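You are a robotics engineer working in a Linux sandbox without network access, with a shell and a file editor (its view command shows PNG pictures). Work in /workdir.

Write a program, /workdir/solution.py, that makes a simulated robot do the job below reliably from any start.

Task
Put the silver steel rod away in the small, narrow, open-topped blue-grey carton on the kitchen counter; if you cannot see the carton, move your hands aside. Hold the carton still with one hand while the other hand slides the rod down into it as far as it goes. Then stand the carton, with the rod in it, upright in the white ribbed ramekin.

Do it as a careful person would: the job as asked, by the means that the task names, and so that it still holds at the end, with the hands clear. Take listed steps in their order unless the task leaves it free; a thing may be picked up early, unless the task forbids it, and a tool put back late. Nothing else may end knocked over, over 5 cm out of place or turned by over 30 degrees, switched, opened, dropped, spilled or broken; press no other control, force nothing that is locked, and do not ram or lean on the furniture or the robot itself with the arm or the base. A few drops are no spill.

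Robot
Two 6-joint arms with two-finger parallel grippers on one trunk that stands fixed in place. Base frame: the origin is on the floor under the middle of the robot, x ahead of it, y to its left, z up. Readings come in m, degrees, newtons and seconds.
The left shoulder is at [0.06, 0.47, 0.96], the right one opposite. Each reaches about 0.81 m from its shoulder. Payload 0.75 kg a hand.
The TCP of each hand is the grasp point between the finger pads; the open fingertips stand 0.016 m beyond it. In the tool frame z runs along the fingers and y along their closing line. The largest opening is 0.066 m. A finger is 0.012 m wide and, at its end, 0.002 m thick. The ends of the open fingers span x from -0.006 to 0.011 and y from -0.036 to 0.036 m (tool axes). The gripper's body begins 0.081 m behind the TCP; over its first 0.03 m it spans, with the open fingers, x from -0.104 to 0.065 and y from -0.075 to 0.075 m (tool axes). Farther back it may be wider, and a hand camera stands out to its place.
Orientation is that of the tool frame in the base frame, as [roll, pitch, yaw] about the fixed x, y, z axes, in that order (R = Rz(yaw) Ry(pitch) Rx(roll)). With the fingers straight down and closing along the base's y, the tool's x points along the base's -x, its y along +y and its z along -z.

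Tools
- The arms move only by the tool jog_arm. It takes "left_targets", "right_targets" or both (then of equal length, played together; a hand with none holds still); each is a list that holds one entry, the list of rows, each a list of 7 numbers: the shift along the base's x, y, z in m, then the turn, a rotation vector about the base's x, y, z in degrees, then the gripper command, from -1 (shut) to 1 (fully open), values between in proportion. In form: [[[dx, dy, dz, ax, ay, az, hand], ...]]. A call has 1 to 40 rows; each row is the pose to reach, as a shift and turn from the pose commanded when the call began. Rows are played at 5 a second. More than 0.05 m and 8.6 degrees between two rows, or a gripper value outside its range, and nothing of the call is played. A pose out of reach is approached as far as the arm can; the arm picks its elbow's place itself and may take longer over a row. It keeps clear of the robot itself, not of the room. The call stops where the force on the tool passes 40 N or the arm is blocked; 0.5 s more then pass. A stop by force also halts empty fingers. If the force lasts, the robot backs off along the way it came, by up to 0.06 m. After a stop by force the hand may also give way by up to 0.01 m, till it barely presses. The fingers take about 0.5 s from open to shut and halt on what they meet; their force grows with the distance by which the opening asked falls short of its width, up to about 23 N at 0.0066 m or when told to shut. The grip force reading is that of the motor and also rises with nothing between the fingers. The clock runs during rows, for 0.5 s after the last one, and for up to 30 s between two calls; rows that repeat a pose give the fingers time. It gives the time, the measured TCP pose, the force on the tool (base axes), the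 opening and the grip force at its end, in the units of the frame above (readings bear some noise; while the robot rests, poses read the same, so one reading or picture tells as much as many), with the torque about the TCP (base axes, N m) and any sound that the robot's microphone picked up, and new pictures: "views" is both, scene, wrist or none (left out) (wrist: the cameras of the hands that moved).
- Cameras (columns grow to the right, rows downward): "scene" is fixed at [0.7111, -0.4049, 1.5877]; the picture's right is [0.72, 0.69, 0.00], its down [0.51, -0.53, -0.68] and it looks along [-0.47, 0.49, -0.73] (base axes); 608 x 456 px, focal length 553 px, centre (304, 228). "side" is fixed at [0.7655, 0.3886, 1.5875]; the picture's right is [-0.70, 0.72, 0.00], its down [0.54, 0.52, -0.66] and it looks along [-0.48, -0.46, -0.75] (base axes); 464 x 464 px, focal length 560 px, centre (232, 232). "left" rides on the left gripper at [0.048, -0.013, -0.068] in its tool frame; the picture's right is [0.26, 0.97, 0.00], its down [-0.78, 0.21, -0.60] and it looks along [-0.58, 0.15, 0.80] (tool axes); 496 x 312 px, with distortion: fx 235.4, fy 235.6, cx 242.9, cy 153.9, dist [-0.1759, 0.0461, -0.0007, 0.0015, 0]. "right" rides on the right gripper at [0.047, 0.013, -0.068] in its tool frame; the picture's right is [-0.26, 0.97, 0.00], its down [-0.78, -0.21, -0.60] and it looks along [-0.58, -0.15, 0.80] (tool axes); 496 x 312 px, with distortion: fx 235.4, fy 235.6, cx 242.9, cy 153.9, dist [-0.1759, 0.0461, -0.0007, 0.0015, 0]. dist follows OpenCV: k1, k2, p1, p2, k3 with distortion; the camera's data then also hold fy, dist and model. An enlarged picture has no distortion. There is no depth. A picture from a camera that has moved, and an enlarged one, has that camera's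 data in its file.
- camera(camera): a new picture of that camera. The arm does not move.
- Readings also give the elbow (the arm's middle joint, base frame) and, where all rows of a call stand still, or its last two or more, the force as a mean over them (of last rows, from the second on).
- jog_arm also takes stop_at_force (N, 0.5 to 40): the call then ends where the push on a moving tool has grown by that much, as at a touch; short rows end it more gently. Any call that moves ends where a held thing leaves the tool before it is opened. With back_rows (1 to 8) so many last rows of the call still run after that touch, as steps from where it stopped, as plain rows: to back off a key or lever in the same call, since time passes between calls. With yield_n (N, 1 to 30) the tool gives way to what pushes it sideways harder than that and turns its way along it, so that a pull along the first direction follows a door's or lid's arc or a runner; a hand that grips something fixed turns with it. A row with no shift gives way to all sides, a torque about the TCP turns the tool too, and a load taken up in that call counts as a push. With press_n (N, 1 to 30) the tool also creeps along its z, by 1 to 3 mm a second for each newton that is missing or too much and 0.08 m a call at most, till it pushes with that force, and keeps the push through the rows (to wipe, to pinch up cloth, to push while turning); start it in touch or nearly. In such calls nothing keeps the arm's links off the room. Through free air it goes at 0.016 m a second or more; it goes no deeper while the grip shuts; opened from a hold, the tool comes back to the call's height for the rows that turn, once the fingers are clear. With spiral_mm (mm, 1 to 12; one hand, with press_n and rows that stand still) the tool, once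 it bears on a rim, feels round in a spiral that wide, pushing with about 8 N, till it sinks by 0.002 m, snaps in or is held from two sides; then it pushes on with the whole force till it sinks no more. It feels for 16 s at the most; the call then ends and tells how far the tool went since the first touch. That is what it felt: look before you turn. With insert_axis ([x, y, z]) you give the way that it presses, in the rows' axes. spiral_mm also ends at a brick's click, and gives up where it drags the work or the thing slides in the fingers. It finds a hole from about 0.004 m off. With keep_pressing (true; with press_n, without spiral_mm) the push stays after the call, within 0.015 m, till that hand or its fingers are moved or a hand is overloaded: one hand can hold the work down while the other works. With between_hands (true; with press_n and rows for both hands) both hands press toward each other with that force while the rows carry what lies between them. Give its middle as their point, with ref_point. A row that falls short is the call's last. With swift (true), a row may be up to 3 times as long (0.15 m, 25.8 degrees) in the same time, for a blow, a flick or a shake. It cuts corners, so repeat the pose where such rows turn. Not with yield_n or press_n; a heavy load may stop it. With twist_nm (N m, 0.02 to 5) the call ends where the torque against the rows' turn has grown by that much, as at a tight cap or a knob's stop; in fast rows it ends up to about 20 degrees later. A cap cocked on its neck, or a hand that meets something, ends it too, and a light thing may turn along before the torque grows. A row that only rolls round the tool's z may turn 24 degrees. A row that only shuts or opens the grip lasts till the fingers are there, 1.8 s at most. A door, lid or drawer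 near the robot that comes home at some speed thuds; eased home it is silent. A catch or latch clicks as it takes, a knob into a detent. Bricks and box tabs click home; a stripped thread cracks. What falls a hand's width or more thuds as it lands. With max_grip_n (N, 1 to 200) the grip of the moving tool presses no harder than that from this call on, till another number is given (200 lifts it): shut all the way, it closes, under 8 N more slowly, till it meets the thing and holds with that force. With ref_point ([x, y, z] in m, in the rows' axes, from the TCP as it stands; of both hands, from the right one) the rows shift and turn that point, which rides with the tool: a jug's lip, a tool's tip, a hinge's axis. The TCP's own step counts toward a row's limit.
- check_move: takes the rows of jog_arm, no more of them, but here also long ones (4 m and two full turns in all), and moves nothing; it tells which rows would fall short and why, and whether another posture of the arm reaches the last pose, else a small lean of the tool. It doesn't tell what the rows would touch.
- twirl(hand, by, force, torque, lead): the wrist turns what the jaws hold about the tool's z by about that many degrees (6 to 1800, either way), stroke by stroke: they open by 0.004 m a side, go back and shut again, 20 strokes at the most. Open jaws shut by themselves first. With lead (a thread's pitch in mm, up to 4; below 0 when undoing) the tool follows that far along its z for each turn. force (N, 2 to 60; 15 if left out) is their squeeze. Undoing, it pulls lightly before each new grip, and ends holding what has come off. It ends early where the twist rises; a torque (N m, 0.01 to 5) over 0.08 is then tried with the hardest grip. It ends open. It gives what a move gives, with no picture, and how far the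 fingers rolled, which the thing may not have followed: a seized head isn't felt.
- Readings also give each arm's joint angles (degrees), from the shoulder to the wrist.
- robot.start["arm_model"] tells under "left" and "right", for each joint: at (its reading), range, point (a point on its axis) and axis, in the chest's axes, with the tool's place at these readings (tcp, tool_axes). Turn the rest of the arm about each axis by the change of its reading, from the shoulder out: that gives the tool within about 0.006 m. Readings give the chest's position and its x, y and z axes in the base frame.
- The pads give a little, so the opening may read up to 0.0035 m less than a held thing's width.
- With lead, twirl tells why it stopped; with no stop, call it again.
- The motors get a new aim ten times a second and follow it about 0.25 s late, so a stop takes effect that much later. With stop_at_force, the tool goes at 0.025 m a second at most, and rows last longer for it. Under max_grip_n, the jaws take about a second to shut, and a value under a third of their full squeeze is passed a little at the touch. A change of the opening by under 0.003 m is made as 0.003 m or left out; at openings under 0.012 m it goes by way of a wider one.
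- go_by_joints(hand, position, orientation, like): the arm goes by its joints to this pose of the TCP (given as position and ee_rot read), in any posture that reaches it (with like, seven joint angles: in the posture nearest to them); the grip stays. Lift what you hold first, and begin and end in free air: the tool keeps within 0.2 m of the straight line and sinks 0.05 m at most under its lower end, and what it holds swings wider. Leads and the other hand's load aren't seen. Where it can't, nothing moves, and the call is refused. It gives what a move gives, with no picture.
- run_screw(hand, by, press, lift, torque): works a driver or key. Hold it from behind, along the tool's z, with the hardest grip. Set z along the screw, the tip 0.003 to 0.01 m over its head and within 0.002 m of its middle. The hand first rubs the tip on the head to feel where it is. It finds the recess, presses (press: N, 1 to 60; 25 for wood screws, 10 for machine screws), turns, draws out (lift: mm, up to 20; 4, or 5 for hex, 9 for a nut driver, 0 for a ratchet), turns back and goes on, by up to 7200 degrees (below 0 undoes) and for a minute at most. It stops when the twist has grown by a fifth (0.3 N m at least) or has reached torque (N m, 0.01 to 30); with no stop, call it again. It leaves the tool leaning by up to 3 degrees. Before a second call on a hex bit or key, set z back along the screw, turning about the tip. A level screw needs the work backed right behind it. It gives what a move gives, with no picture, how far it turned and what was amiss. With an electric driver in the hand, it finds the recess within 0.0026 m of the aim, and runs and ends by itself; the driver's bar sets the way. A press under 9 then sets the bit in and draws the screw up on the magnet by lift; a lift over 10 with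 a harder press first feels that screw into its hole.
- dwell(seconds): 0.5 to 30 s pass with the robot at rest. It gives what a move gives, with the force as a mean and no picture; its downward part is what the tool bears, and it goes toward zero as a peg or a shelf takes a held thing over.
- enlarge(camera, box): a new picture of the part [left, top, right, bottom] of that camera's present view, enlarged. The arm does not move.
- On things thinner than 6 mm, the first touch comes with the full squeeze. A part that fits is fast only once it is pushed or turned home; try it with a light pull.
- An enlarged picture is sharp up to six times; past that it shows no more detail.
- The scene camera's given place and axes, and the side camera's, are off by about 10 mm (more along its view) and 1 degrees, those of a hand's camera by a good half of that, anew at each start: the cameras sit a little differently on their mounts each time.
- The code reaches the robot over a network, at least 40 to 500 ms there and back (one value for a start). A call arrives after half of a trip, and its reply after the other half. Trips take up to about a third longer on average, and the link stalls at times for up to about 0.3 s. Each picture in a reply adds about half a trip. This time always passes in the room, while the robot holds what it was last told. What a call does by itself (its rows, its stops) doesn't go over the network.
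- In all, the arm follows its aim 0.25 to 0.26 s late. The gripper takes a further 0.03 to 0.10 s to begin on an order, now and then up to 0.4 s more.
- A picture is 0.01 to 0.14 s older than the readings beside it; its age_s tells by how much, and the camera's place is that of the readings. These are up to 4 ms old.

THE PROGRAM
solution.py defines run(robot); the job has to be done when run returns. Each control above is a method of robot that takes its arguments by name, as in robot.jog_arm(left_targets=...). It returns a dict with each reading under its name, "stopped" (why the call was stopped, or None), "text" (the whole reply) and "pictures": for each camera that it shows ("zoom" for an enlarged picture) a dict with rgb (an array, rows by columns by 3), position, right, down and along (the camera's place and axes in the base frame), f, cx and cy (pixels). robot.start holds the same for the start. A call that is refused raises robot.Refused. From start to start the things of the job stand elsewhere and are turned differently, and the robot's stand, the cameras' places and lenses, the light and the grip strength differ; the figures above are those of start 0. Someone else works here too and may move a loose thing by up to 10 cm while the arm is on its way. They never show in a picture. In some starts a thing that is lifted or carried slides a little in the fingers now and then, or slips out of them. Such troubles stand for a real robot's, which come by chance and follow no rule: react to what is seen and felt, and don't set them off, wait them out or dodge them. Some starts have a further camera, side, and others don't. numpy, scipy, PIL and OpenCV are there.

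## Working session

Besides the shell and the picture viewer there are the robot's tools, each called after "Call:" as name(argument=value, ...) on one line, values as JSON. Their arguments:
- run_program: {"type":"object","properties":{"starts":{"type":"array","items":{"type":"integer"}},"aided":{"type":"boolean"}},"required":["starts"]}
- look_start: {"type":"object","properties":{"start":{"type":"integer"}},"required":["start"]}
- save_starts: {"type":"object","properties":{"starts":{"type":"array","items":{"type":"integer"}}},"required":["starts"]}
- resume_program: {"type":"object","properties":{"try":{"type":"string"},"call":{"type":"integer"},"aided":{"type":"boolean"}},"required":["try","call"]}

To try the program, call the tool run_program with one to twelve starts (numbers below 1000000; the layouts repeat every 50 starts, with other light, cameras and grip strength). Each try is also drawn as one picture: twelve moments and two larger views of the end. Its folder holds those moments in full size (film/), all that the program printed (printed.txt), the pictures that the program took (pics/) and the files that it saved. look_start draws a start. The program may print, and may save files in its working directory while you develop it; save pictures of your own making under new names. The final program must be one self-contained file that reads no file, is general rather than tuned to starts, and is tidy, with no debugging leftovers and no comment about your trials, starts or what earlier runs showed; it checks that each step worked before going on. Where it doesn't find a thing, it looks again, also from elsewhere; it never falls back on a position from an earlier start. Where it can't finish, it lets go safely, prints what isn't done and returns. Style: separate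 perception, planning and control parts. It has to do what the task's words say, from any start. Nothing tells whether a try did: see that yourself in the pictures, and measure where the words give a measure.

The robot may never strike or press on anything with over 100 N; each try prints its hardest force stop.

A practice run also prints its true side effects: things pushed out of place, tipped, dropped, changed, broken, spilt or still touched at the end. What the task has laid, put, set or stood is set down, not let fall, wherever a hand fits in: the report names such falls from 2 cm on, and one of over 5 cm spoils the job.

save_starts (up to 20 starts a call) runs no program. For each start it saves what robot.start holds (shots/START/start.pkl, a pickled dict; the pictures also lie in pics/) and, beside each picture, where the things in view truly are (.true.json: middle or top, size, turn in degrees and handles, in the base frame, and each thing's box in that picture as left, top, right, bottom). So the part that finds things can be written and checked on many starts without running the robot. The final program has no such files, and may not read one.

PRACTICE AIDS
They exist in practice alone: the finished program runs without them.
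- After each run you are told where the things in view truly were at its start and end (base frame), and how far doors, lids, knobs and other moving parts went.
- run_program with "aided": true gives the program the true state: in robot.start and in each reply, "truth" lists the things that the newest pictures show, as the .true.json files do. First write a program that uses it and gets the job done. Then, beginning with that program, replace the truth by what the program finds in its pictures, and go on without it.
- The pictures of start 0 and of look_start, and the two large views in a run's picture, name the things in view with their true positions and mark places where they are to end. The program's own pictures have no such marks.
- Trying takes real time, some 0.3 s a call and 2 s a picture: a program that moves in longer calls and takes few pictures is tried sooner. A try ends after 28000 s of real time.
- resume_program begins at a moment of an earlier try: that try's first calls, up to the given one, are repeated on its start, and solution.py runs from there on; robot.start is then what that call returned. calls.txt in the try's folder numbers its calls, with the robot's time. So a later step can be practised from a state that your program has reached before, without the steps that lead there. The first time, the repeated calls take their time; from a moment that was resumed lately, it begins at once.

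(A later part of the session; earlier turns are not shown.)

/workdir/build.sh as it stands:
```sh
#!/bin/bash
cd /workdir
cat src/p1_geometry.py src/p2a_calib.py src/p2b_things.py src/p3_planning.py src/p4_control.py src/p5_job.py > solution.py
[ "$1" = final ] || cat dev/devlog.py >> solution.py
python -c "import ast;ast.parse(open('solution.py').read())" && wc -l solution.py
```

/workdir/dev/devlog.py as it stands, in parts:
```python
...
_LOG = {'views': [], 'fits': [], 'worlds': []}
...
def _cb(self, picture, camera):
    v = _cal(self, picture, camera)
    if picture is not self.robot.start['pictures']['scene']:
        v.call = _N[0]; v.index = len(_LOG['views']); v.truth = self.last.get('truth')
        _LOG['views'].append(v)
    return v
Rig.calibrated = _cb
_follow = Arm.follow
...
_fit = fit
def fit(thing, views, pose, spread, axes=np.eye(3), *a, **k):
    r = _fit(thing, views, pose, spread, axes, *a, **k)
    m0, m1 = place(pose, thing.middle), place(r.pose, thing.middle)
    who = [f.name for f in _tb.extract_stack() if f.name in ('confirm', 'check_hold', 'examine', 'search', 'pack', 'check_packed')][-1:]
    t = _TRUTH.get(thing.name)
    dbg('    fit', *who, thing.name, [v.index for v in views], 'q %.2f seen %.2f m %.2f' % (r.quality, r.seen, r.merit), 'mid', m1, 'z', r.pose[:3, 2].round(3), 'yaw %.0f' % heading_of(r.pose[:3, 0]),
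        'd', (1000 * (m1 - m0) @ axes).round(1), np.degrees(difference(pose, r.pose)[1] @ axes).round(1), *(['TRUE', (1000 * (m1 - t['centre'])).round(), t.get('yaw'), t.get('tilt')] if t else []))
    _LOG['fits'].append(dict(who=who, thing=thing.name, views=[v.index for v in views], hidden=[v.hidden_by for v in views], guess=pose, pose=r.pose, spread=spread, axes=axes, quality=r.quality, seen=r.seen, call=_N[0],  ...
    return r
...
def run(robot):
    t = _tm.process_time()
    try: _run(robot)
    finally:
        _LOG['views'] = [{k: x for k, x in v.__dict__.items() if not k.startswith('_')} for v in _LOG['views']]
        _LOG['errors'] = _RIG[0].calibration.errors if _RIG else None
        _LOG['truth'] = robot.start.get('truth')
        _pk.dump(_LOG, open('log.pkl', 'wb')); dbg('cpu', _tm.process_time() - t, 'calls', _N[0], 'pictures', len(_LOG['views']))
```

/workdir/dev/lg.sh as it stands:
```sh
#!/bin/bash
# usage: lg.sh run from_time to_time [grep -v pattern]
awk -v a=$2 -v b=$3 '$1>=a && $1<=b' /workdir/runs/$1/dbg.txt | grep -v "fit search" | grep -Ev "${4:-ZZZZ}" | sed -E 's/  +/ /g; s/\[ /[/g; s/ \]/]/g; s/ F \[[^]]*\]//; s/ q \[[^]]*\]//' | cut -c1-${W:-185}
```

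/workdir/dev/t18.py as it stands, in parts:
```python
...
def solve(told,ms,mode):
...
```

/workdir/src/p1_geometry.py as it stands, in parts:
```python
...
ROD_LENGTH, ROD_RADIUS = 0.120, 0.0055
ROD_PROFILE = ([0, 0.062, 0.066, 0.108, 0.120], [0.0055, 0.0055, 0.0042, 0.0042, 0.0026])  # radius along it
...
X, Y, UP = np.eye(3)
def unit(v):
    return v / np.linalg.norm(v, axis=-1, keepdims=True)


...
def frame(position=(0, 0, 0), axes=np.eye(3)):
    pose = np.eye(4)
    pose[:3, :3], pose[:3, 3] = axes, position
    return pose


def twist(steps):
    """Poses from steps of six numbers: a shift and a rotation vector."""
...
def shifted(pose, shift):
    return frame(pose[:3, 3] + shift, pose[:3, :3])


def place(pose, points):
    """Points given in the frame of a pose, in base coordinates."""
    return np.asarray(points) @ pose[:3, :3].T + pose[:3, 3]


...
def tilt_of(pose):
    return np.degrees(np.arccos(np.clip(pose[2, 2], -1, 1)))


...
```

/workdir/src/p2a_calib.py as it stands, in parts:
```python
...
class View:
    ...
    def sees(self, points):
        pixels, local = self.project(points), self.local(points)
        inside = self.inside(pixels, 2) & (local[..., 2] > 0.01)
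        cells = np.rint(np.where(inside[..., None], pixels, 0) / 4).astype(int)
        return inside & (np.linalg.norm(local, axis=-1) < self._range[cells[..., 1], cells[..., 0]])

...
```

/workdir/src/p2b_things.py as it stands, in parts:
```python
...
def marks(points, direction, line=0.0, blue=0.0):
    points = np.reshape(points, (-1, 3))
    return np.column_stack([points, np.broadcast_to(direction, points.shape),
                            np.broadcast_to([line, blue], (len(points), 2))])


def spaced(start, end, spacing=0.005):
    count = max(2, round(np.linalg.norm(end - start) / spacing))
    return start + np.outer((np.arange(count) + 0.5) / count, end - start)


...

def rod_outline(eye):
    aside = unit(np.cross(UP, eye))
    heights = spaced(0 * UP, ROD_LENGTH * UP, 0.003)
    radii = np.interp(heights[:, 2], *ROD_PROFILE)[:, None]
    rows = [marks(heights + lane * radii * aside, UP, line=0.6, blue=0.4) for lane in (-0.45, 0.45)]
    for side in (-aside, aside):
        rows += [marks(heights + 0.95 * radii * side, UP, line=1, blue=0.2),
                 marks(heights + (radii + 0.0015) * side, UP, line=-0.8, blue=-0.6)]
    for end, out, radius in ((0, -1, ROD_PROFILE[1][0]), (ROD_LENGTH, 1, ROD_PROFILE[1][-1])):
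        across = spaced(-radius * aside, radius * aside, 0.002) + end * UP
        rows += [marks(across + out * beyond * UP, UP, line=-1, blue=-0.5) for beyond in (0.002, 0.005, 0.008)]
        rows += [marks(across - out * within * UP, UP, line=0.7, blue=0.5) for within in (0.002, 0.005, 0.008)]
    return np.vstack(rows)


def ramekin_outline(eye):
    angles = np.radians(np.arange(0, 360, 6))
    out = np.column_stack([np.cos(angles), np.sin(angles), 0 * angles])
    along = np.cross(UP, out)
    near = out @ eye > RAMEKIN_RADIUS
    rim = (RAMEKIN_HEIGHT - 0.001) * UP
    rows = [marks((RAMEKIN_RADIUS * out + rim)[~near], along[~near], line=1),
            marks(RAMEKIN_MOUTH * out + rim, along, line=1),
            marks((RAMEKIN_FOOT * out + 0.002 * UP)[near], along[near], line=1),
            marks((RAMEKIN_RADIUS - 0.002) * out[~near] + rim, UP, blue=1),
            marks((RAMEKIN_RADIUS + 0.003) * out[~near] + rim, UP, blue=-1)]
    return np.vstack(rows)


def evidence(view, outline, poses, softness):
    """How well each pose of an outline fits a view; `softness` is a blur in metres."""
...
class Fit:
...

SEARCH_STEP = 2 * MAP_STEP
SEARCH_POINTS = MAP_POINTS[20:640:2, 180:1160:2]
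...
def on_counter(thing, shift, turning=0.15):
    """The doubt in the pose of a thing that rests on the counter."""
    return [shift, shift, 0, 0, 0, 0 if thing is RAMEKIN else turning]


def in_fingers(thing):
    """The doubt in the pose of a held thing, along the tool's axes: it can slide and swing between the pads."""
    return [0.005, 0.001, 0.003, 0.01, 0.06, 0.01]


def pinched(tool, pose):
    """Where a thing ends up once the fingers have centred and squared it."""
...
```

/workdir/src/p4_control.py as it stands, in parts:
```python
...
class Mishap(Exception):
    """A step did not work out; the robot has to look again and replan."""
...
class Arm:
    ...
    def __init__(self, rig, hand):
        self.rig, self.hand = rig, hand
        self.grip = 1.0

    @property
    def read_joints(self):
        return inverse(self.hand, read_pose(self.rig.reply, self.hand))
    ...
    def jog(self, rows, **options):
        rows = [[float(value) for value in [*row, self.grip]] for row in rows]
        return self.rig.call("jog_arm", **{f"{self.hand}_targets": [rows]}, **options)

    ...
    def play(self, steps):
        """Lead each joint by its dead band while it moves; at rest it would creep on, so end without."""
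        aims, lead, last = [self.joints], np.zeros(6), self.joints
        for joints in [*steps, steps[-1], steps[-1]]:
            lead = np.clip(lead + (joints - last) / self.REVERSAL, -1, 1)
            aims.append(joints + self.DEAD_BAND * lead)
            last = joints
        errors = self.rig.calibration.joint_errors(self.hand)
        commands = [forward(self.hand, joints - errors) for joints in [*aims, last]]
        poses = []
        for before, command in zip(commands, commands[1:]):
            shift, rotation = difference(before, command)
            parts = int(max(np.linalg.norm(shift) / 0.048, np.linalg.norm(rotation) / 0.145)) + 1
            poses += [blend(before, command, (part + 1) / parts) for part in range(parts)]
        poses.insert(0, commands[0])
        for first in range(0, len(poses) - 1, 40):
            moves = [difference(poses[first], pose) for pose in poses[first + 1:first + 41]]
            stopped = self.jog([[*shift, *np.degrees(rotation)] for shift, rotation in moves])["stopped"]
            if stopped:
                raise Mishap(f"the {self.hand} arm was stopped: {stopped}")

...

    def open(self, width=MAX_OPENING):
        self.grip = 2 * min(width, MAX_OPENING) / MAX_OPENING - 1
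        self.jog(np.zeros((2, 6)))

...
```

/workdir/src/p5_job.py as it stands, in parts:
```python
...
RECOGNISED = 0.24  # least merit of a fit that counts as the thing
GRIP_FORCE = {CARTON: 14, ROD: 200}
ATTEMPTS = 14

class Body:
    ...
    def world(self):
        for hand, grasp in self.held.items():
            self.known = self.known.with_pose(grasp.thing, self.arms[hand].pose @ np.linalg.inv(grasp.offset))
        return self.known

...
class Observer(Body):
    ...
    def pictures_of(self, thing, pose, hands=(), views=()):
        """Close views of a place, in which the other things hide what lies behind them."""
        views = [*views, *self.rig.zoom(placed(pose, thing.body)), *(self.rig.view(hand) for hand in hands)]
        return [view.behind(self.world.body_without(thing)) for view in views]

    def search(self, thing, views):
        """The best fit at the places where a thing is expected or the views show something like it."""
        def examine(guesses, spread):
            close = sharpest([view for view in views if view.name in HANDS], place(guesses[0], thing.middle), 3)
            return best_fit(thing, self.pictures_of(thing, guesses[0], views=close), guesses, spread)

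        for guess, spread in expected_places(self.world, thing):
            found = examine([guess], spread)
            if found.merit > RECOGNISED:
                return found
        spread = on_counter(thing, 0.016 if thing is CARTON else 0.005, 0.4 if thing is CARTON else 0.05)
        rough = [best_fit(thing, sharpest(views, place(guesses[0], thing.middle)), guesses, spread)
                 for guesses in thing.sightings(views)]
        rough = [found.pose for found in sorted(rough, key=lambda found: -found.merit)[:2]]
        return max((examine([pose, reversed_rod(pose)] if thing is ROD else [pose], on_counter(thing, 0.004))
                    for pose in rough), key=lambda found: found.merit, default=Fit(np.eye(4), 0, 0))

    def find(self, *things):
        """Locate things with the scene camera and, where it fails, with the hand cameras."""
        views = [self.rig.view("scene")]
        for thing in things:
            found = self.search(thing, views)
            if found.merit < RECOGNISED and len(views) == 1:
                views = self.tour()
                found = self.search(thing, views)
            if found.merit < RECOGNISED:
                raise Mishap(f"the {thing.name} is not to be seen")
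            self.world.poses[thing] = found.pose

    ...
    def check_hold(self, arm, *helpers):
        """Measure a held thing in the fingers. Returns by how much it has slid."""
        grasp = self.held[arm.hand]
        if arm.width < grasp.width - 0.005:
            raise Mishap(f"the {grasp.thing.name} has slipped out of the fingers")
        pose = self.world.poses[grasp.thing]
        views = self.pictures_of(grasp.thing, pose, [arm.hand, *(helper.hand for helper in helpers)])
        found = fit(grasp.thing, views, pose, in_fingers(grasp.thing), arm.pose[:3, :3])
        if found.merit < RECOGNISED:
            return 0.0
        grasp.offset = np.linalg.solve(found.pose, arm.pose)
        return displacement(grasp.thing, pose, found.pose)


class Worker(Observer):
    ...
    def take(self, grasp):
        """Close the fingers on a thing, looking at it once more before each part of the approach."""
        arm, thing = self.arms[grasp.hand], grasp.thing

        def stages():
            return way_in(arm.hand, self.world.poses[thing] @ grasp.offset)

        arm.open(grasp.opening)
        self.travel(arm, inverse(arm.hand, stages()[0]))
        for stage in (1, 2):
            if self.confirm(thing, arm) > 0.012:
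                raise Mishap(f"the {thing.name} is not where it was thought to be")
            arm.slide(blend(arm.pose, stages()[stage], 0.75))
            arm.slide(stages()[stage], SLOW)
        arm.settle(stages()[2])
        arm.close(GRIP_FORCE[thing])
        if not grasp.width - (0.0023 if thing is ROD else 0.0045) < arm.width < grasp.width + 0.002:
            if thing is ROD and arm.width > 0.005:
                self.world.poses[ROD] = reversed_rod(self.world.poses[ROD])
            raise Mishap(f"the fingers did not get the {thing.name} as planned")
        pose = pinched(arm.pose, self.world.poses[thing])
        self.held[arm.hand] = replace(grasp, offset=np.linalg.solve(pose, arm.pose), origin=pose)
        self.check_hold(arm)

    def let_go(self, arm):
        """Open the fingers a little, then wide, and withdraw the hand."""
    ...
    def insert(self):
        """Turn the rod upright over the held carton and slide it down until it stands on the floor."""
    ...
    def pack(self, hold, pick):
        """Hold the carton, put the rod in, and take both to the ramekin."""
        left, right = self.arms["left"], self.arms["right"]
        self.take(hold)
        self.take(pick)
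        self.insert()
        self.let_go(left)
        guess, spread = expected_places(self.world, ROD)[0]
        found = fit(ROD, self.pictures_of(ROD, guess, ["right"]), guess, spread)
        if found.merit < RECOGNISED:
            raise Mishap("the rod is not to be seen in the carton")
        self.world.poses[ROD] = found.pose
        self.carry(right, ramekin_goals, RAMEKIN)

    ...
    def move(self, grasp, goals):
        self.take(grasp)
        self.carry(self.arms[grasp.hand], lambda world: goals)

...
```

View /workdir/view/a.png

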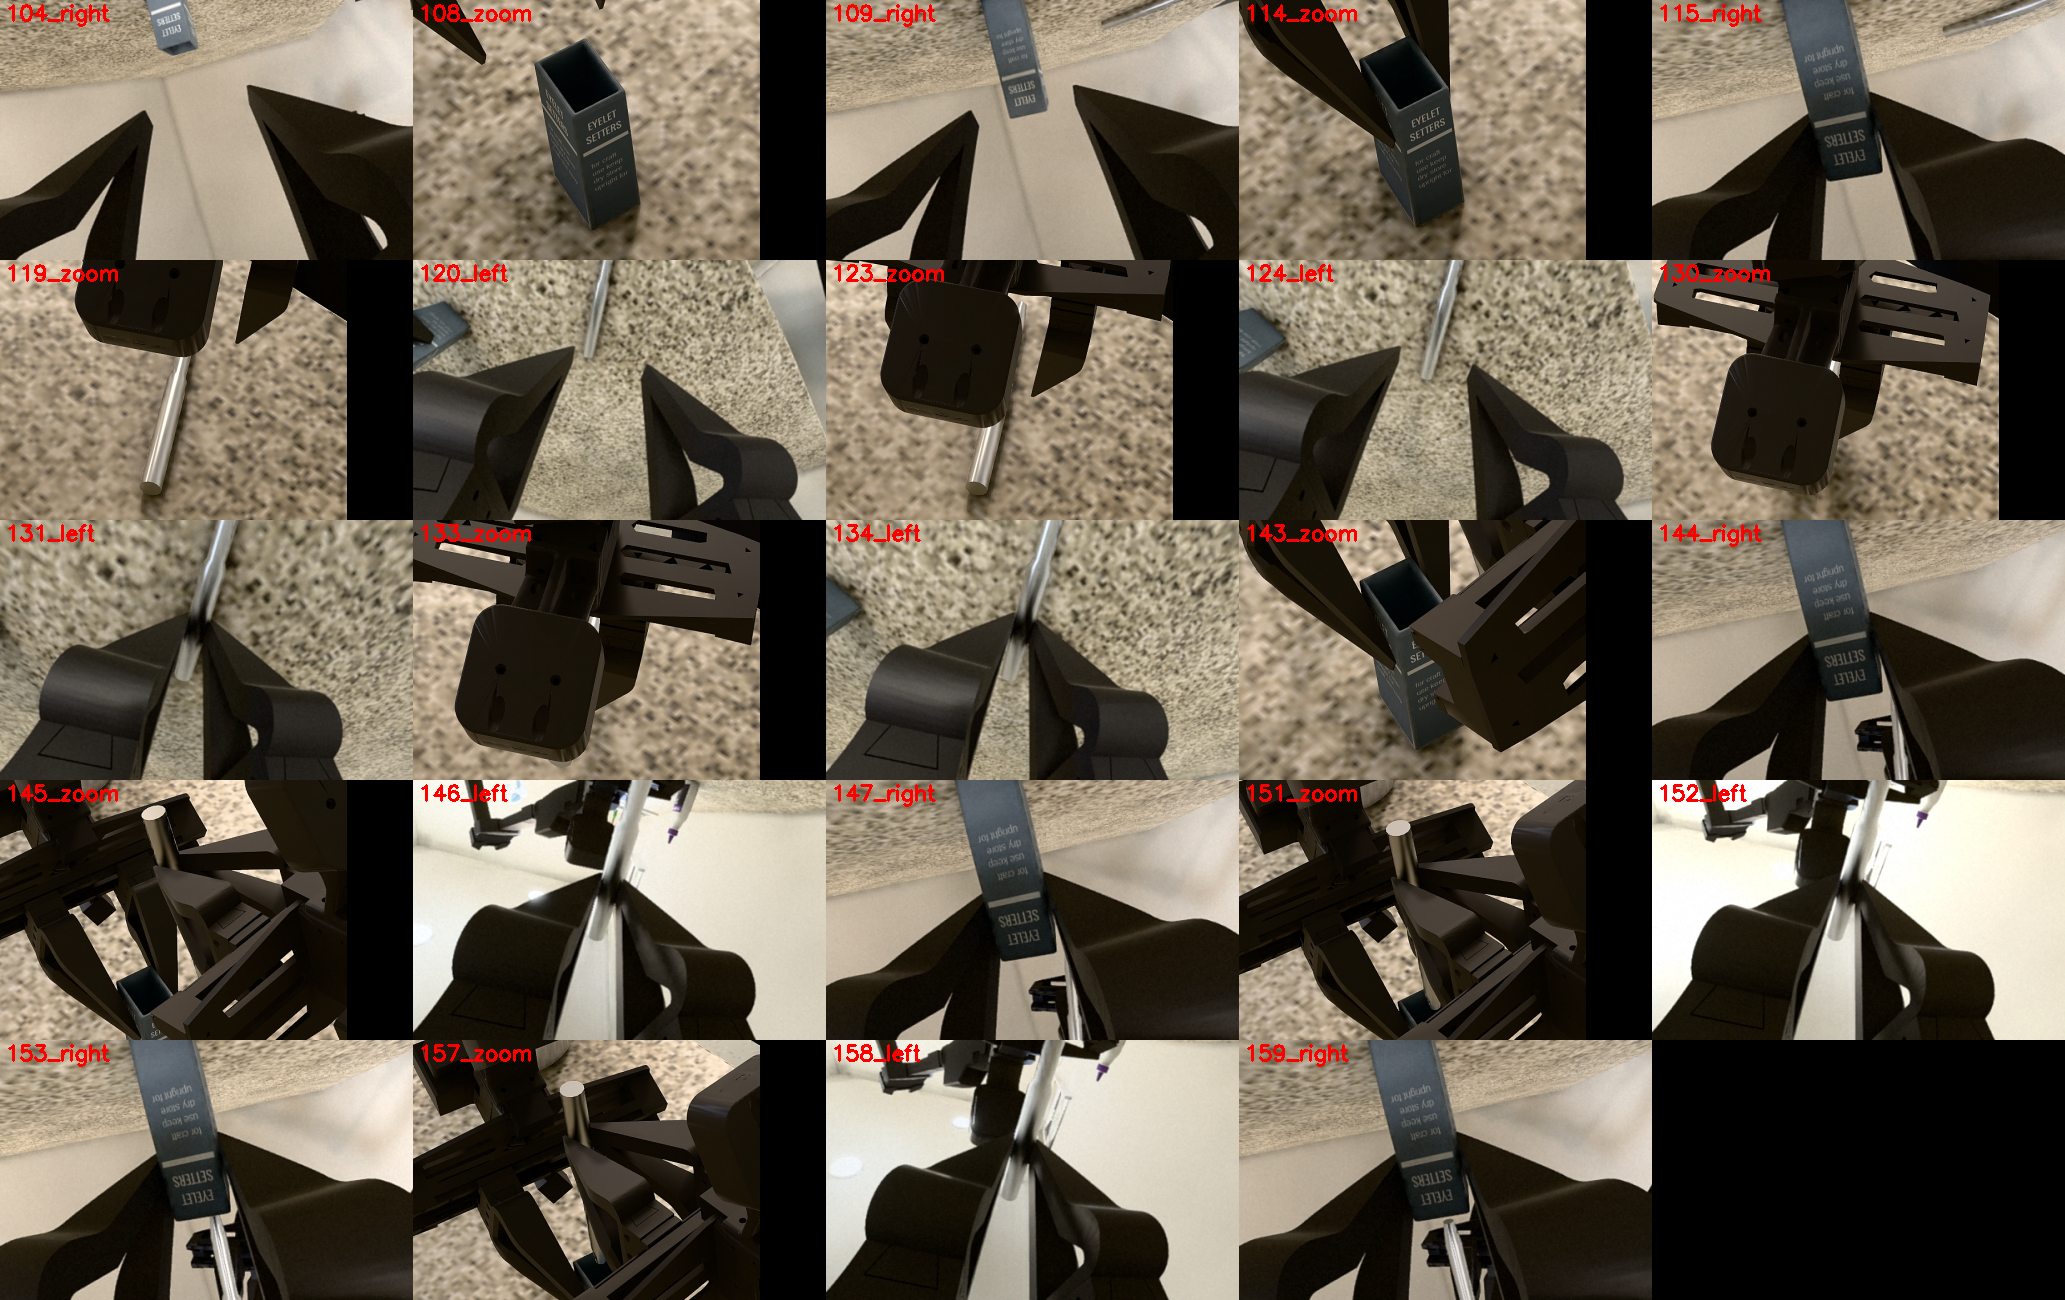

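```bash
cd /workdir && python - <<'EOF'
p='src/p2b_things.py'; s=open(p).read()
a=s.index('def rod_outline'); b=s.index('def ramekin_outline')
s=s[:a]+'''def rod_outline(eye):
    aside = unit(np.cross(UP, eye))

    def around(*degrees):
        return np.outer(np.sin(np.radians(degrees)), aside) + np.outer(np.cos(np.radians(degrees)), np.cross(aside, UP))

    heights = spaced(0 * UP, ROD_LENGTH * UP, 0.003)
    radii = np.interp(heights[:, 2], *ROD_PROFILE)[:, None]
    rows = [marks(heights + radii * out, UP, line=0.6, blue=0.4) for out in around(-27, 27)]
    for side in (-aside, aside):
        rows += [marks(heights + 0.95 * radii * side, UP, line=1, blue=0.2),
                 marks(heights + (radii + 0.0015) * side, UP, line=-0.8, blue=-0.6)]
    for end, out, radius in ((0, -1, ROD_PROFILE[1][0]), (ROD_LENGTH, 1, ROD_PROFILE[1][-1])):
        front = radius * around(-50, -23, 0, 23, 50) + end * UP
        rows += [marks(front + out * beyond * UP, UP, line=-0.8, blue=-0.3) for beyond in (0.002, 0.005, 0.008)]
        rows += [marks(front - out * within * UP, UP, line=0.7, blue=0.3) for within in (0.002, 0.005, 0.008)]
        rim = around(*range(-60, 300 if out * (eye[2] - end) > 0 else 61, 20))
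        rows.append(marks(radius * rim + end * UP, np.cross(UP, rim), line=radius / ROD_RADIUS))
    return np.vstack(rows)


'''+s[b:]
a=s.index('def fit('); b=s.index('SEARCH_STEP =')
s=s[:a]+'''def fit(thing, views, guess, spread, axes=np.eye(3), reluctance=0.0, finest=0.0004):
    """The best pose near a guess.

    `spread` is the guess's doubt, as shifts and turns along the axes. With `reluctance`, each such
    doubt of change has to be earned by so much more evidence.
    """
    random, spread = np.random.default_rng(0), np.array(spread, float)
    reach = np.array([1, 1, 1, *[thing.middle[2]] * 3])
    softness = max((spread * reach).max(), 2 * finest)
    pivot, change = frame(place(guess, thing.middle), axes), np.zeros(6)
    local = np.linalg.solve(pivot, guess)
    while True:
        changes = change + random.normal(size=(150, 6)) * np.minimum(spread, softness / reach)
        changes[0] = change
        poses = pivot @ twist(changes) @ local
        scores, seen, weight = 0, 0, 0
        for view in views:
            whole = thing.outline(np.linalg.solve(poses[0], view.pose)[:3, 3])
            shown = whole[view.sees(place(poses[0], whole[:, :3]))]
            if len(shown) > len(whole) / 10:
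                scores = scores + evidence(view, shown, poses, max(softness / 2, finest))
                seen += len(shown) / len(whole)
                weight += shown[:, 6:].clip(0).sum()
        if not seen:
            return Fit(guess, 0.0, 0.0)
        ranks = np.argsort(scores / weight * seen - reluctance * np.abs(changes / (spread + 1e-9)).sum(1))
        if softness < finest:
            return Fit(poses[ranks[-1]], scores[ranks[-1]] / weight, seen)
        change, softness = changes[ranks[-5:]].mean(0), 0.72 * softness


'''+s[b:]
s=s.replace('''def in_fingers(thing):
    """The doubt in the pose of a held thing, along the tool's axes: it can slide and swing between the pads."""
    return [0.005, 0.001, 0.003, 0.01, 0.06, 0.01]
''','''IN_FINGERS = [0.006, 0.0015, 0.004, 0.015, 0.07, 0.015]  # along the tool's axes: a held thing slides and swings
''')
open(p,'w').write(s)

p='src/p4_control.py'; s=open(p).read()
s=s.replace('''        self.grip = 1.0

''','''        self.grip = 1.0
        self.leaning = 0.0  # how far the command lies below the hand, to press it down

''')
s=s.replace('''        poses.insert(0, commands[0])
''','''        poses.insert(0, shifted(commands[0], -self.leaning * UP))
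        self.leaning = 0.0
''')
s=s.replace('''    def open(self''','''    def lean(self, depth):
        """Bear down lightly until the next move."""
        self.leaning += depth
        self.jog([[0, 0, -depth, 0, 0, 0]])

    def open(self''')
open(p,'w').write(s)

p='src/p5_job.py'; s=open(p).read()
s=s.replace("in_fingers(grasp.thing), arm.pose[:3, :3])","IN_FINGERS, arm.pose[:3, :3], reluctance=0.015)")
s=s.replace('''        pose = pinched(arm.pose, self.world.poses[thing])
        self.held[arm.hand] = replace(grasp, offset=np.linalg.solve(pose, arm.pose), origin=pose)
        self.check_hold(arm)
''','''        pose = pinched(arm.pose, self.world.poses[thing])
        found = fit(thing, self.pictures_of(thing, pose, [arm.hand]), pose, on_counter(thing, 0.002, 0.02), reluctance=0.01)
        pose = found.pose if found.merit > RECOGNISED else pose
        self.held[arm.hand] = replace(grasp, offset=np.linalg.solve(pose, arm.pose), origin=pose)
''')
s=s.replace('''        self.take(hold)
''','''        self.take(hold)
        right.lean(0.005)
''')
s=s.replace('''        if found.merit < RECOGNISED:
            raise Mishap("the rod is not to be seen in the carton")''','''        if found.merit < 0.15:
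            raise Mishap("the rod is not to be seen in the carton")''')
s=s.replace('''            if found.merit > RECOGNISED:
                return found''','''            if found.merit > (RECOGNISED if tilt_of(guess) < 150 else 0.13):
                found.quality = max(found.quality, 0.5)
                return found''')
s=s.replace("ATTEMPTS = 14","ATTEMPTS = 6")
open(p,'w').write(s)

p='dev/devlog.py'; s=open(p).read()
s=s.replace('''        _LOG['views'].append(v)
''','''        _LOG['views'].append(v)
        for old in _LOG['views'][-30:-16]: old._features.clear()
''')
s=s.replace("('confirm', 'check_hold', 'examine', 'search', 'pack', 'check_packed')","('confirm', 'check_hold', 'examine', 'search', 'pack', 'take', 'check_packed')")
s=s.replace('''        _pk.dump(_LOG''','''        for v in _LOG['views']: v['rgb'] = cv2.imencode('.png', v['rgb'])[1]
        _pk.dump(_LOG''')
open(p,'w').write(s)
EOF
rm -rf runs/012_start2/pics; ./build.sh
```

```text
1600 solution.py
```

Call:
run_program(starts=[0,1,3,4,5,6], aided=true)

```text
start 0: the program ran to its end; ended at 539 s after 262 calls; force stops 0; side effects: none; picture: runs/013_start0/film.png
truly, at the start (base frame, m): eyelet setter middle [0.44, 0.25, 0.895], turned -90.0 degrees; open eyelet setter carton middle [0.49, 0.061, 0.925], turned -141.0 degrees; eyelet setters carton top [0.49, 0.061, 0.894], turned -141.0 degrees; ramekin middle [0.422, -0.155, 0.913], turned 138.0 degrees
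truly, at the end (base frame, m): eyelet setter middle [0.418, -0.163, 0.962], turned 180.0 degrees; open eyelet setter carton middle [0.421, -0.157, 0.933], turned -98.0 degrees; eyelet setters carton top [0.421, -0.157, 0.902], turned -98.0 degrees; ramekin middle [0.422, -0.155, 0.913], turned 139.0 degrees
538 s: The rod is in the carton, and the carton stands in the ramekin.

start 1: the program ran to its end; ended at 414 s after 211 calls; force stops 0; side effects: none; picture: runs/013_start1/film.png
truly, at the start (base frame, m): eyelet setter middle [0.44, 0.2, 0.895], turned -90.0 degrees; open eyelet setter carton middle [0.602, 0.039, 0.925], turned 93.0 degrees; eyelet setters carton top [0.602, 0.039, 0.894], turned 93.0 degrees; ramekin middle [0.626, -0.144, 0.913], turned -113.0 degrees
truly, at the end (base frame, m): eyelet setter middle [0.623, -0.149, 0.961], turned 64.0 degrees; open eyelet setter carton middle [0.627, -0.144, 0.933], turned 72.0 degrees; eyelet setters carton top [0.627, -0.144, 0.902], turned 72.0 degrees; ramekin middle [0.626, -0.144, 0.913], turned -113.0 degrees
218 s: Trouble: the rod is no longer where it was.
412 s: The rod is in the carton, and the carton stands in the ramekin.

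start 3: the program ran to its end; ended at 426 s after 206 calls; force stops 0; side effects: none; picture: runs/013_start3/film.png
truly, at the start (base frame, m): eyelet setter middle [0.39, 0.2, 0.895], turned -90.0 degrees; open eyelet setter carton middle [0.508, 0.239, 0.925], turned -48.0 degrees; eyelet setters carton top [0.508, 0.239, 0.894], turned -48.0 degrees; ramekin middle [0.525, -0.182, 0.913], turned 42.0 degrees
truly, at the end (base frame, m): eyelet setter middle [0.522, -0.191, 0.962], turned 170.0 degrees; open eyelet setter carton middle [0.525, -0.184, 0.933], turned -97.0 degrees; eyelet setters carton top [0.525, -0.184, 0.902], turned -97.0 degrees; ramekin middle [0.525, -0.182, 0.913], turned 42.0 degrees
425 s: The rod is in the carton, and the carton stands in the ramekin.

start 4: the program ran to its end; ended at 608 s after 258 calls; force stops 0; side effects: none; picture: runs/013_start4/film.png
truly, at the start (base frame, m): eyelet setter middle [0.39, 0.25, 0.895], turned -90.0 degrees; open eyelet setter carton middle [0.455, 0.079, 0.925], turned 51.0 degrees; eyelet setters carton top [0.455, 0.079, 0.894], turned 51.0 degrees; ramekin middle [0.504, -0.238, 0.913], turned 94.0 degrees
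truly, at the end (base frame, m): eyelet setter middle [0.512, -0.236, 0.962], turned 167.0 degrees; open eyelet setter carton middle [0.505, -0.239, 0.933], turned 35.0 degrees; eyelet setters carton top [0.505, -0.239, 0.902], turned 35.0 degrees; ramekin middle [0.504, -0.238, 0.913], turned 94.0 degrees; tea towel middle [0.568, -0.7, 0.893], its own corners [[0.454, -0.867, 0.891], [0.459, -0.865, 0.893], [0.458, -0.858, 0.894], [0.458, -0.854, 0.896]], 27% lying open
271 s: Trouble: the left arm was stopped: stopped in row 7 (left hand): the held thing left the tool; the commanded pose is now the measured one.
606 s: The rod is in the carton, and the carton stands in the ramekin.

start 5: the program ran to its end; ended at 794 s after 375 calls; force stops 0; side effects: none; picture: runs/013_start5/film.png
truly, at the start (base frame, m): eyelet setter middle [0.39, 0.25, 0.895], turned -90.0 degrees; open eyelet setter carton middle [0.49, 0.258, 0.925], turned -25.0 degrees; eyelet setters carton top [0.49, 0.258, 0.894], turned -25.0 degrees; ramekin middle [0.452, -0.161, 0.913], turned -126.0 degrees; tea towel middle [0.568, -0.7, 0.893], its own corners [[0.454, -0.867, 0.891], [0.459, -0.865, 0.893], [0.458, -0.858, 0.894], [0.458, -0.854, 0.896]], 27% lying open
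truly, at the end (base frame, m): eyelet setter middle [0.476, 0.057, 0.954], turned 158.0 degrees; open eyelet setter carton middle [0.48, 0.063, 0.925], turned -103.0 degrees; eyelet setters carton top [0.48, 0.063, 0.894], turned -103.0 degrees; ramekin middle [0.452, -0.161, 0.913], turned -126.0 degrees; tea towel middle [0.568, -0.7, 0.893], its own corners [[0.454, -0.867, 0.891], [0.459, -0.865, 0.893], [0.458, -0.858, 0.894], [0.458, -0.854, 0.896]], 27% lying open
281 s: Trouble: the ramekin is not to be seen.
457 s: Trouble: the ramekin is not to be seen.
592 s: Trouble: the rod is not to be seen.
692 s: Trouble: the rod is not to be seen.
790 s: Trouble: the rod is not to be seen.
790 s: Not done: the carton does not stand upright in the ramekin

start 6: the program ran to its end; ended at 489 s after 307 calls; force stops 0; side effects: eyelet setters carton is still touched; picture: runs/013_start6/film.png
truly, at the start (base frame, m): eyelet setter middle [0.39, 0.25, 0.895], turned -90.0 degrees; open eyelet setter carton middle [0.624, 0.135, 0.925], turned 93.0 degrees; eyelet setters carton top [0.624, 0.135, 0.894], turned 93.0 degrees; ramekin middle [0.495, -0.17, 0.913], turned -144.0 degrees
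truly, at the end (base frame, m): eyelet setter middle [0.491, 0.047, 0.954], turned 167.0 degrees; open eyelet setter carton middle [0.492, 0.04, 0.925], turned 79.0 degrees; eyelet setters carton top [0.492, 0.04, 0.894], turned 79.0 degrees; ramekin middle [0.495, -0.17, 0.913], turned -144.0 degrees; glue bottle middle [0.7, -0.35, 0.977], turned -90.0 degrees
truly, parts that move: left beige cupboard door turns from 0 (shut) to 100 (open) degrees: 0 at the start, 0 to 0 on the way, 0 at the end
274 s: Trouble: the ramekin is not to be seen.
337 s: Trouble: the ramekin is not to be seen.
388 s: Trouble: the ramekin is not to be seen.
440 s: Trouble: the ramekin is not to be seen.
487 s: Trouble: the ramekin is not to be seen.
487 s: Not done: the carton does not stand upright in the ramekin
```

```bash
cd /workdir && W=150 dev/lg.sh 013_start0 99 600 '#[0-9]+ (left|right) at' | head -70
```

```text
 101.0 > find #31 ramekin carton rod
 101.0 fit examine ramekin [14] q 0.48 seen 1.00 m 0.37 mid [0.4257 -0.1562 0.913] z [0. 0. 1.] yaw 0 d [0.3 0.1 0.] [0. 0. 0.] TRUE [4. -1. -0.] 138.
 101.0 fit examine ramekin [15] q 0.10 seen 1.00 m 0.08 mid [0.33 0.1354 0.913] z [0. 0. 1.] yaw 0 d [4.3 -5.2 0.] [0. 0. 0.] TRUE [-92. 290. -0.] 138
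 101.0 fit examine carton [16] q 0.61 seen 1.00 m 0.47 mid [0.4924 0.0602 0.925] z [0. 0. 1.] yaw 38 d [-0.5 0.4 0.] [0. 0. 2.6] TRUE [2. -1. -0.] -14
 101.0 fit examine carton [17] q 0.14 seen 0.76 m 0.10 mid [0.4387 -0.134 0.925] z [0. 0. 1.] yaw -5 d [0.9 -1.3 0.] [0. 0. -15.3] TRUE [-51. -195. -0
 101.0 fit examine rod [18] q 0.20 seen 0.90 m 0.15 mid [0.5054 0.0633 0.9526] z [0.042 -0.029 -0.999] yaw 38 d [12.9 3.1 -1.4] [-1.7 -2.4 0.] TRUE [6
 101.0 front 0.35 clutter [[0.48, -0.36], [0.51, -0.39], [0.51, -0.36], [0.54, -0.45], [0.54, -0.42], [0.54, -0.39], [0.57, -0.45], [0.57, -0.42], [0.
 101.0 > deliver #37 right carton p45 w22 c0.0
 101.0 > take #37 right carton p45 w22 c0.0
 122.2 fit confirm carton [19, 20] q 0.61 seen 1.55 m 0.51 mid [0.4926 0.0602 0.925] z [0. 0. 1.] yaw 39 d [0.1 0. 0.] [0. 0. 0.3] TRUE [3. -1. -0.] -
 127.3 fit confirm carton [21, 22] q 0.64 seen 1.75 m 0.55 mid [0.4927 0.06 0.925] z [0. 0. 1.] yaw 40 d [0.2 -0.2 0.] [0. 0. 0.8] TRUE [3. -1. -0.] -
 134.2 > close #48 right 
 136.5 < close None 0.0211
 136.5 fit take carton [23, 24] q 0.55 seen 1.40 m 0.45 mid [0.493 0.0599 0.925] z [-0.001 0.002 1.] yaw 40 d [0.1 0.1 0.] [-0. 0. 0.] TRUE [3. -1. 0.
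 136.5 > carry #51 right ramekin
 136.5 > find #51 ramekin
 136.5 fit examine ramekin [26] q 0.50 seen 1.00 m 0.38 mid [0.4259 -0.1562 0.913] z [0. 0. 1.] yaw 0 d [0.2 0. 0.] [0. 0. 0.] TRUE [4. -1. -0.] 138.0
 140.7 fit check_hold carton [27, 28] q 0.57 seen 1.35 m 0.47 mid [0.4948 0.063 0.9766] z [0.006 -0.005 1.] yaw 40 d [0. 0.3 -0.1] [-0.7 -0.3 0.1] TRU
 140.7 fit confirm ramekin [29, 30] q 0.50 seen 1.00 m 0.38 mid [0.4259 -0.1562 0.913] z [0. 0. 1.] yaw 0 d [-0. 0. 0.] [0. 0. 0.] TRUE [4. -1. -0.] 1
 151.4 fit check_hold carton [31, 32] q 0.46 seen 1.55 m 0.39 mid [0.4248 -0.1575 0.9917] z [-0.002 -0.013 1.] yaw 11 d [-0.1 -0. 0.9] [0.5 0.5 0.5] T
 151.4 fit confirm ramekin [33, 34] q 0.46 seen 1.13 m 0.36 mid [0.4261 -0.1563 0.913] z [0. 0. 1.] yaw 0 d [0.2 -0.1 0.] [0. 0. 0.] TRUE [4. -1. -0.]
 151.4 > feel_down #65 right 
 167.4 < feel_down -0.000273881980831666 0.0211
 167.4 > let_go #72 right
 182.0 > withdraw #77 
 182.0 > let_go #77 left
 182.0 > let_go #77 right
 182.0 > find #77 ramekin carton rod
 182.0 fit examine ramekin [36] q 0.48 seen 0.92 m 0.36 mid [0.4258 -0.1562 0.913] z [0. 0. 1.] yaw 0 d [-0.3 0.1 0.] [0. 0. 0.] TRUE [4. -1. -0.] 139
 182.0 fit examine carton [37] q 0.45 seen 0.85 m 0.34 mid [0.4248 -0.1578 0.933] z [0. 0. 1.] yaw 12 d [0.3 -0.5 0.] [0. 0. 0.3] TRUE [4. -1. 0.] -16
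 182.0 fit examine rod [38] q 0.05 seen 0.54 m 0.03 mid [0.4272 -0.1546 0.9648] z [-0.064 -0.039 -0.997] yaw 12 d [2.4 3.2 2.8] [-2.2 3.6 0.] TRUE [-1
 182.0 fit examine rod [39] q 0.34 seen 1.00 m 0.26 mid [0.4407 0.2507 0.8955] z [1. 0.002 0.] yaw 0 d [0.5 -0.2 0.] [0. 0. 2.2] TRUE [1. 1. 0.] -90.0
 182.0 fit examine rod [39] q 0.37 seen 1.00 m 0.29 mid [0.4414 0.2488 0.8955] z [-1. -0.005 -0.] yaw 0 d [1.2 -2.1 0.] [0. -0. 2.3] TRUE [1. -1. 0.] 
 182.0 fit examine rod [40] q 0.11 seen 0.51 m 0.07 mid [0.4164 -0.1047 0.8955] z [-0.868 0.497 0.] yaw 150 d [1.4 0.3 0.] [-0. 0. -1.7] TRUE [-24. -3
 182.0 fit examine rod [40] q 0.10 seen 0.55 m 0.06 mid [0.4169 -0.1032 0.8955] z [0.871 -0.492 -0.] yaw 151 d [1.9 1.8 0.] [-0. 0. -1.3] TRUE [-23. -
 182.0 front 0.35 clutter [[0.48, -0.36], [0.51, -0.39], [0.51, -0.36], [0.54, -0.45], [0.54, -0.42], [0.54, -0.39], [0.57, -0.45], [0.57, -0.42], [0.
 182.0 > move #83 right carton p45 w22 c0.4 
 182.0 > take #83 right carton p45 w22 c0.4
 196.7 fit confirm carton [41, 42] q 0.51 seen 1.60 m 0.43 mid [0.4247 -0.1578 0.933] z [0. 0. 1.] yaw 13 d [-0.1 0. 0.] [0. 0. 0.4] TRUE [4. -1. 0.] 
 201.5 fit confirm carton [43, 44] q 0.53 seen 1.73 m 0.45 mid [0.4245 -0.1576 0.933] z [0. 0. 1.] yaw 11 d [-0.2 0.2 0.] [0. 0. -1.3] TRUE [3. -1. 0.
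 214.4 > close #97 right 
 216.7 < close None 0.0211
 216.7 fit take carton [45, 46] q 0.45 seen 1.54 m 0.38 mid [0.4251 -0.1582 0.933] z [-0.001 0.007 1.] yaw 11 d [0.5 0.2 0.] [0. 0. 0.] TRUE [3. -0. -
 216.7 > carry #100 right 
 219.9 fit check_hold carton [47, 48] q 0.49 seen 1.78 m 0.42 mid [0.4266 -0.1563 0.9879] z [-0.009 -0.007 1.] yaw 11 d [-1.3 -0.3 -0.4] [0. -0.4 0.5]
 237.3 fit check_hold carton [49, 50] q 0.48 seen 1.22 m 0.38 mid [0.4994 0.0404 0.9843] z [0.007 -0.019 1.] yaw 80 d [0.2 0.1 0.1] [-0.1 -0.3 -0.3] T
 237.3 > feel_down #110 right 
 256.4 < feel_down -0.0004943548710816224 0.0211
 256.4 > let_go #119 right
 273.3 > withdraw #125 
 273.3 > let_go #125 left
 273.3 > let_go #125 right
 273.3 > find #125 ramekin carton rod
 273.3 fit examine ramekin [52] q 0.49 seen 1.00 m 0.38 mid [0.4257 -0.1563 0.913] z [0. 0. 1.] yaw 0 d [-0.1 -0.1 0.] [0. 0. 0.] TRUE [4. -1. -0.] 13
 273.3 fit examine carton [53] q 0.58 seen 1.00 m 0.45 mid [0.4982 0.0378 0.925] z [0. 0. 1.] yaw 82 d [-1.1 -0.9 0.] [0. 0. 2.] TRUE [2. -1. 0.] -100
 273.3 fit examine rod [54] q 0.14 seen 0.49 m 0.09 mid [0.4931 0.0385 0.952] z [-0.031 0.049 -0.998] yaw 82 d [-5.1 0.7 -2.] [2.8 1.8 -0.] TRUE [53. 
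 273.3 fit examine rod [55] q 0.37 seen 1.00 m 0.29 mid [0.4414 0.2489 0.8955] z [-1. -0.004 0.] yaw -180 d [-0. 0.1 0.] [-0. 0. -0.1] TRUE [1. -1. 0.
 273.3 front 0.35 clutter [[0.48, -0.36], [0.51, -0.39], [0.51, -0.36], [0.54, -0.45], [0.54, -0.42], [0.54, -0.39], [0.57, -0.45], [0.57, -0.42], [0.
 273.3 > pack #130 right carton p25 w22 c0.0 left rod p-0 w11 c0.0
 273.3 > take #130 right carton p25 w22 c0.0
 288.1 fit confirm carton [56, 57] q 0.63 seen 1.43 m 0.52 mid [0.4982 0.0374 0.925] z [0. 0. 1.] yaw 81 d [0. -0.4 0.] [0. 0. -1.1] TRUE [2. -2. 0.] 
 293.0 fit confirm carton [58, 59] q 0.64 seen 1.67 m 0.55 mid [0.4981 0.0382 0.925] z [0. 0. 1.] yaw 83 d [-0.1 0.8 0.] [0. 0. 1.5] TRUE [2. -1. 0.] 
 301.6 > close #143 right 
 303.9 < close None 0.0211
 303.9 fit take carton [60, 61] q 0.52 seen 1.47 m 0.44 mid [0.4983 0.0383 0.925] z [-0.002 0. 1.] yaw 83 d [-1.1 0.3 0.] [0. 0. 0.4] TRUE [2. -1. 0.]
 305.4 > take #147 left rod p-0 w11 c0.0
 310.8 fit confirm rod [62, 63] q 0.44 seen 1.69 m 0.37 mid [0.4413 0.2489 0.8955] z [-1. -0.004 0.] yaw -180 d [-0. 0.1 0.] [0. -0. 0.] TRUE [1. -1. 
 310.8 fit confirm rod [62, 63] q 0.31 seen 1.70 m 0.27 mid [0.4414 0.2492 0.8955] z [0.999 -0.045 -0.] yaw 177 d [0. 0.3 0.] [-0. -0. -2.8] TRUE [1. 
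 316.1 fit confirm rod [64, 65] q 0.43 seen 1.63 m 0.36 mid [0.4414 0.249 0.8955] z [-1. -0.006 0.] yaw -180 d [0. 0. 0.] [0. -0. 0.1] TRUE [1. -1. 0.
 316.1 fit confirm rod [64, 65] q 0.32 seen 1.63 m 0.27 mid [0.4411 0.2494 0.8955] z [0.999 -0.051 -0.] yaw 177 d [-0.3 0.4 0.] [-0. 0. -3.2] TRUE [1.
```

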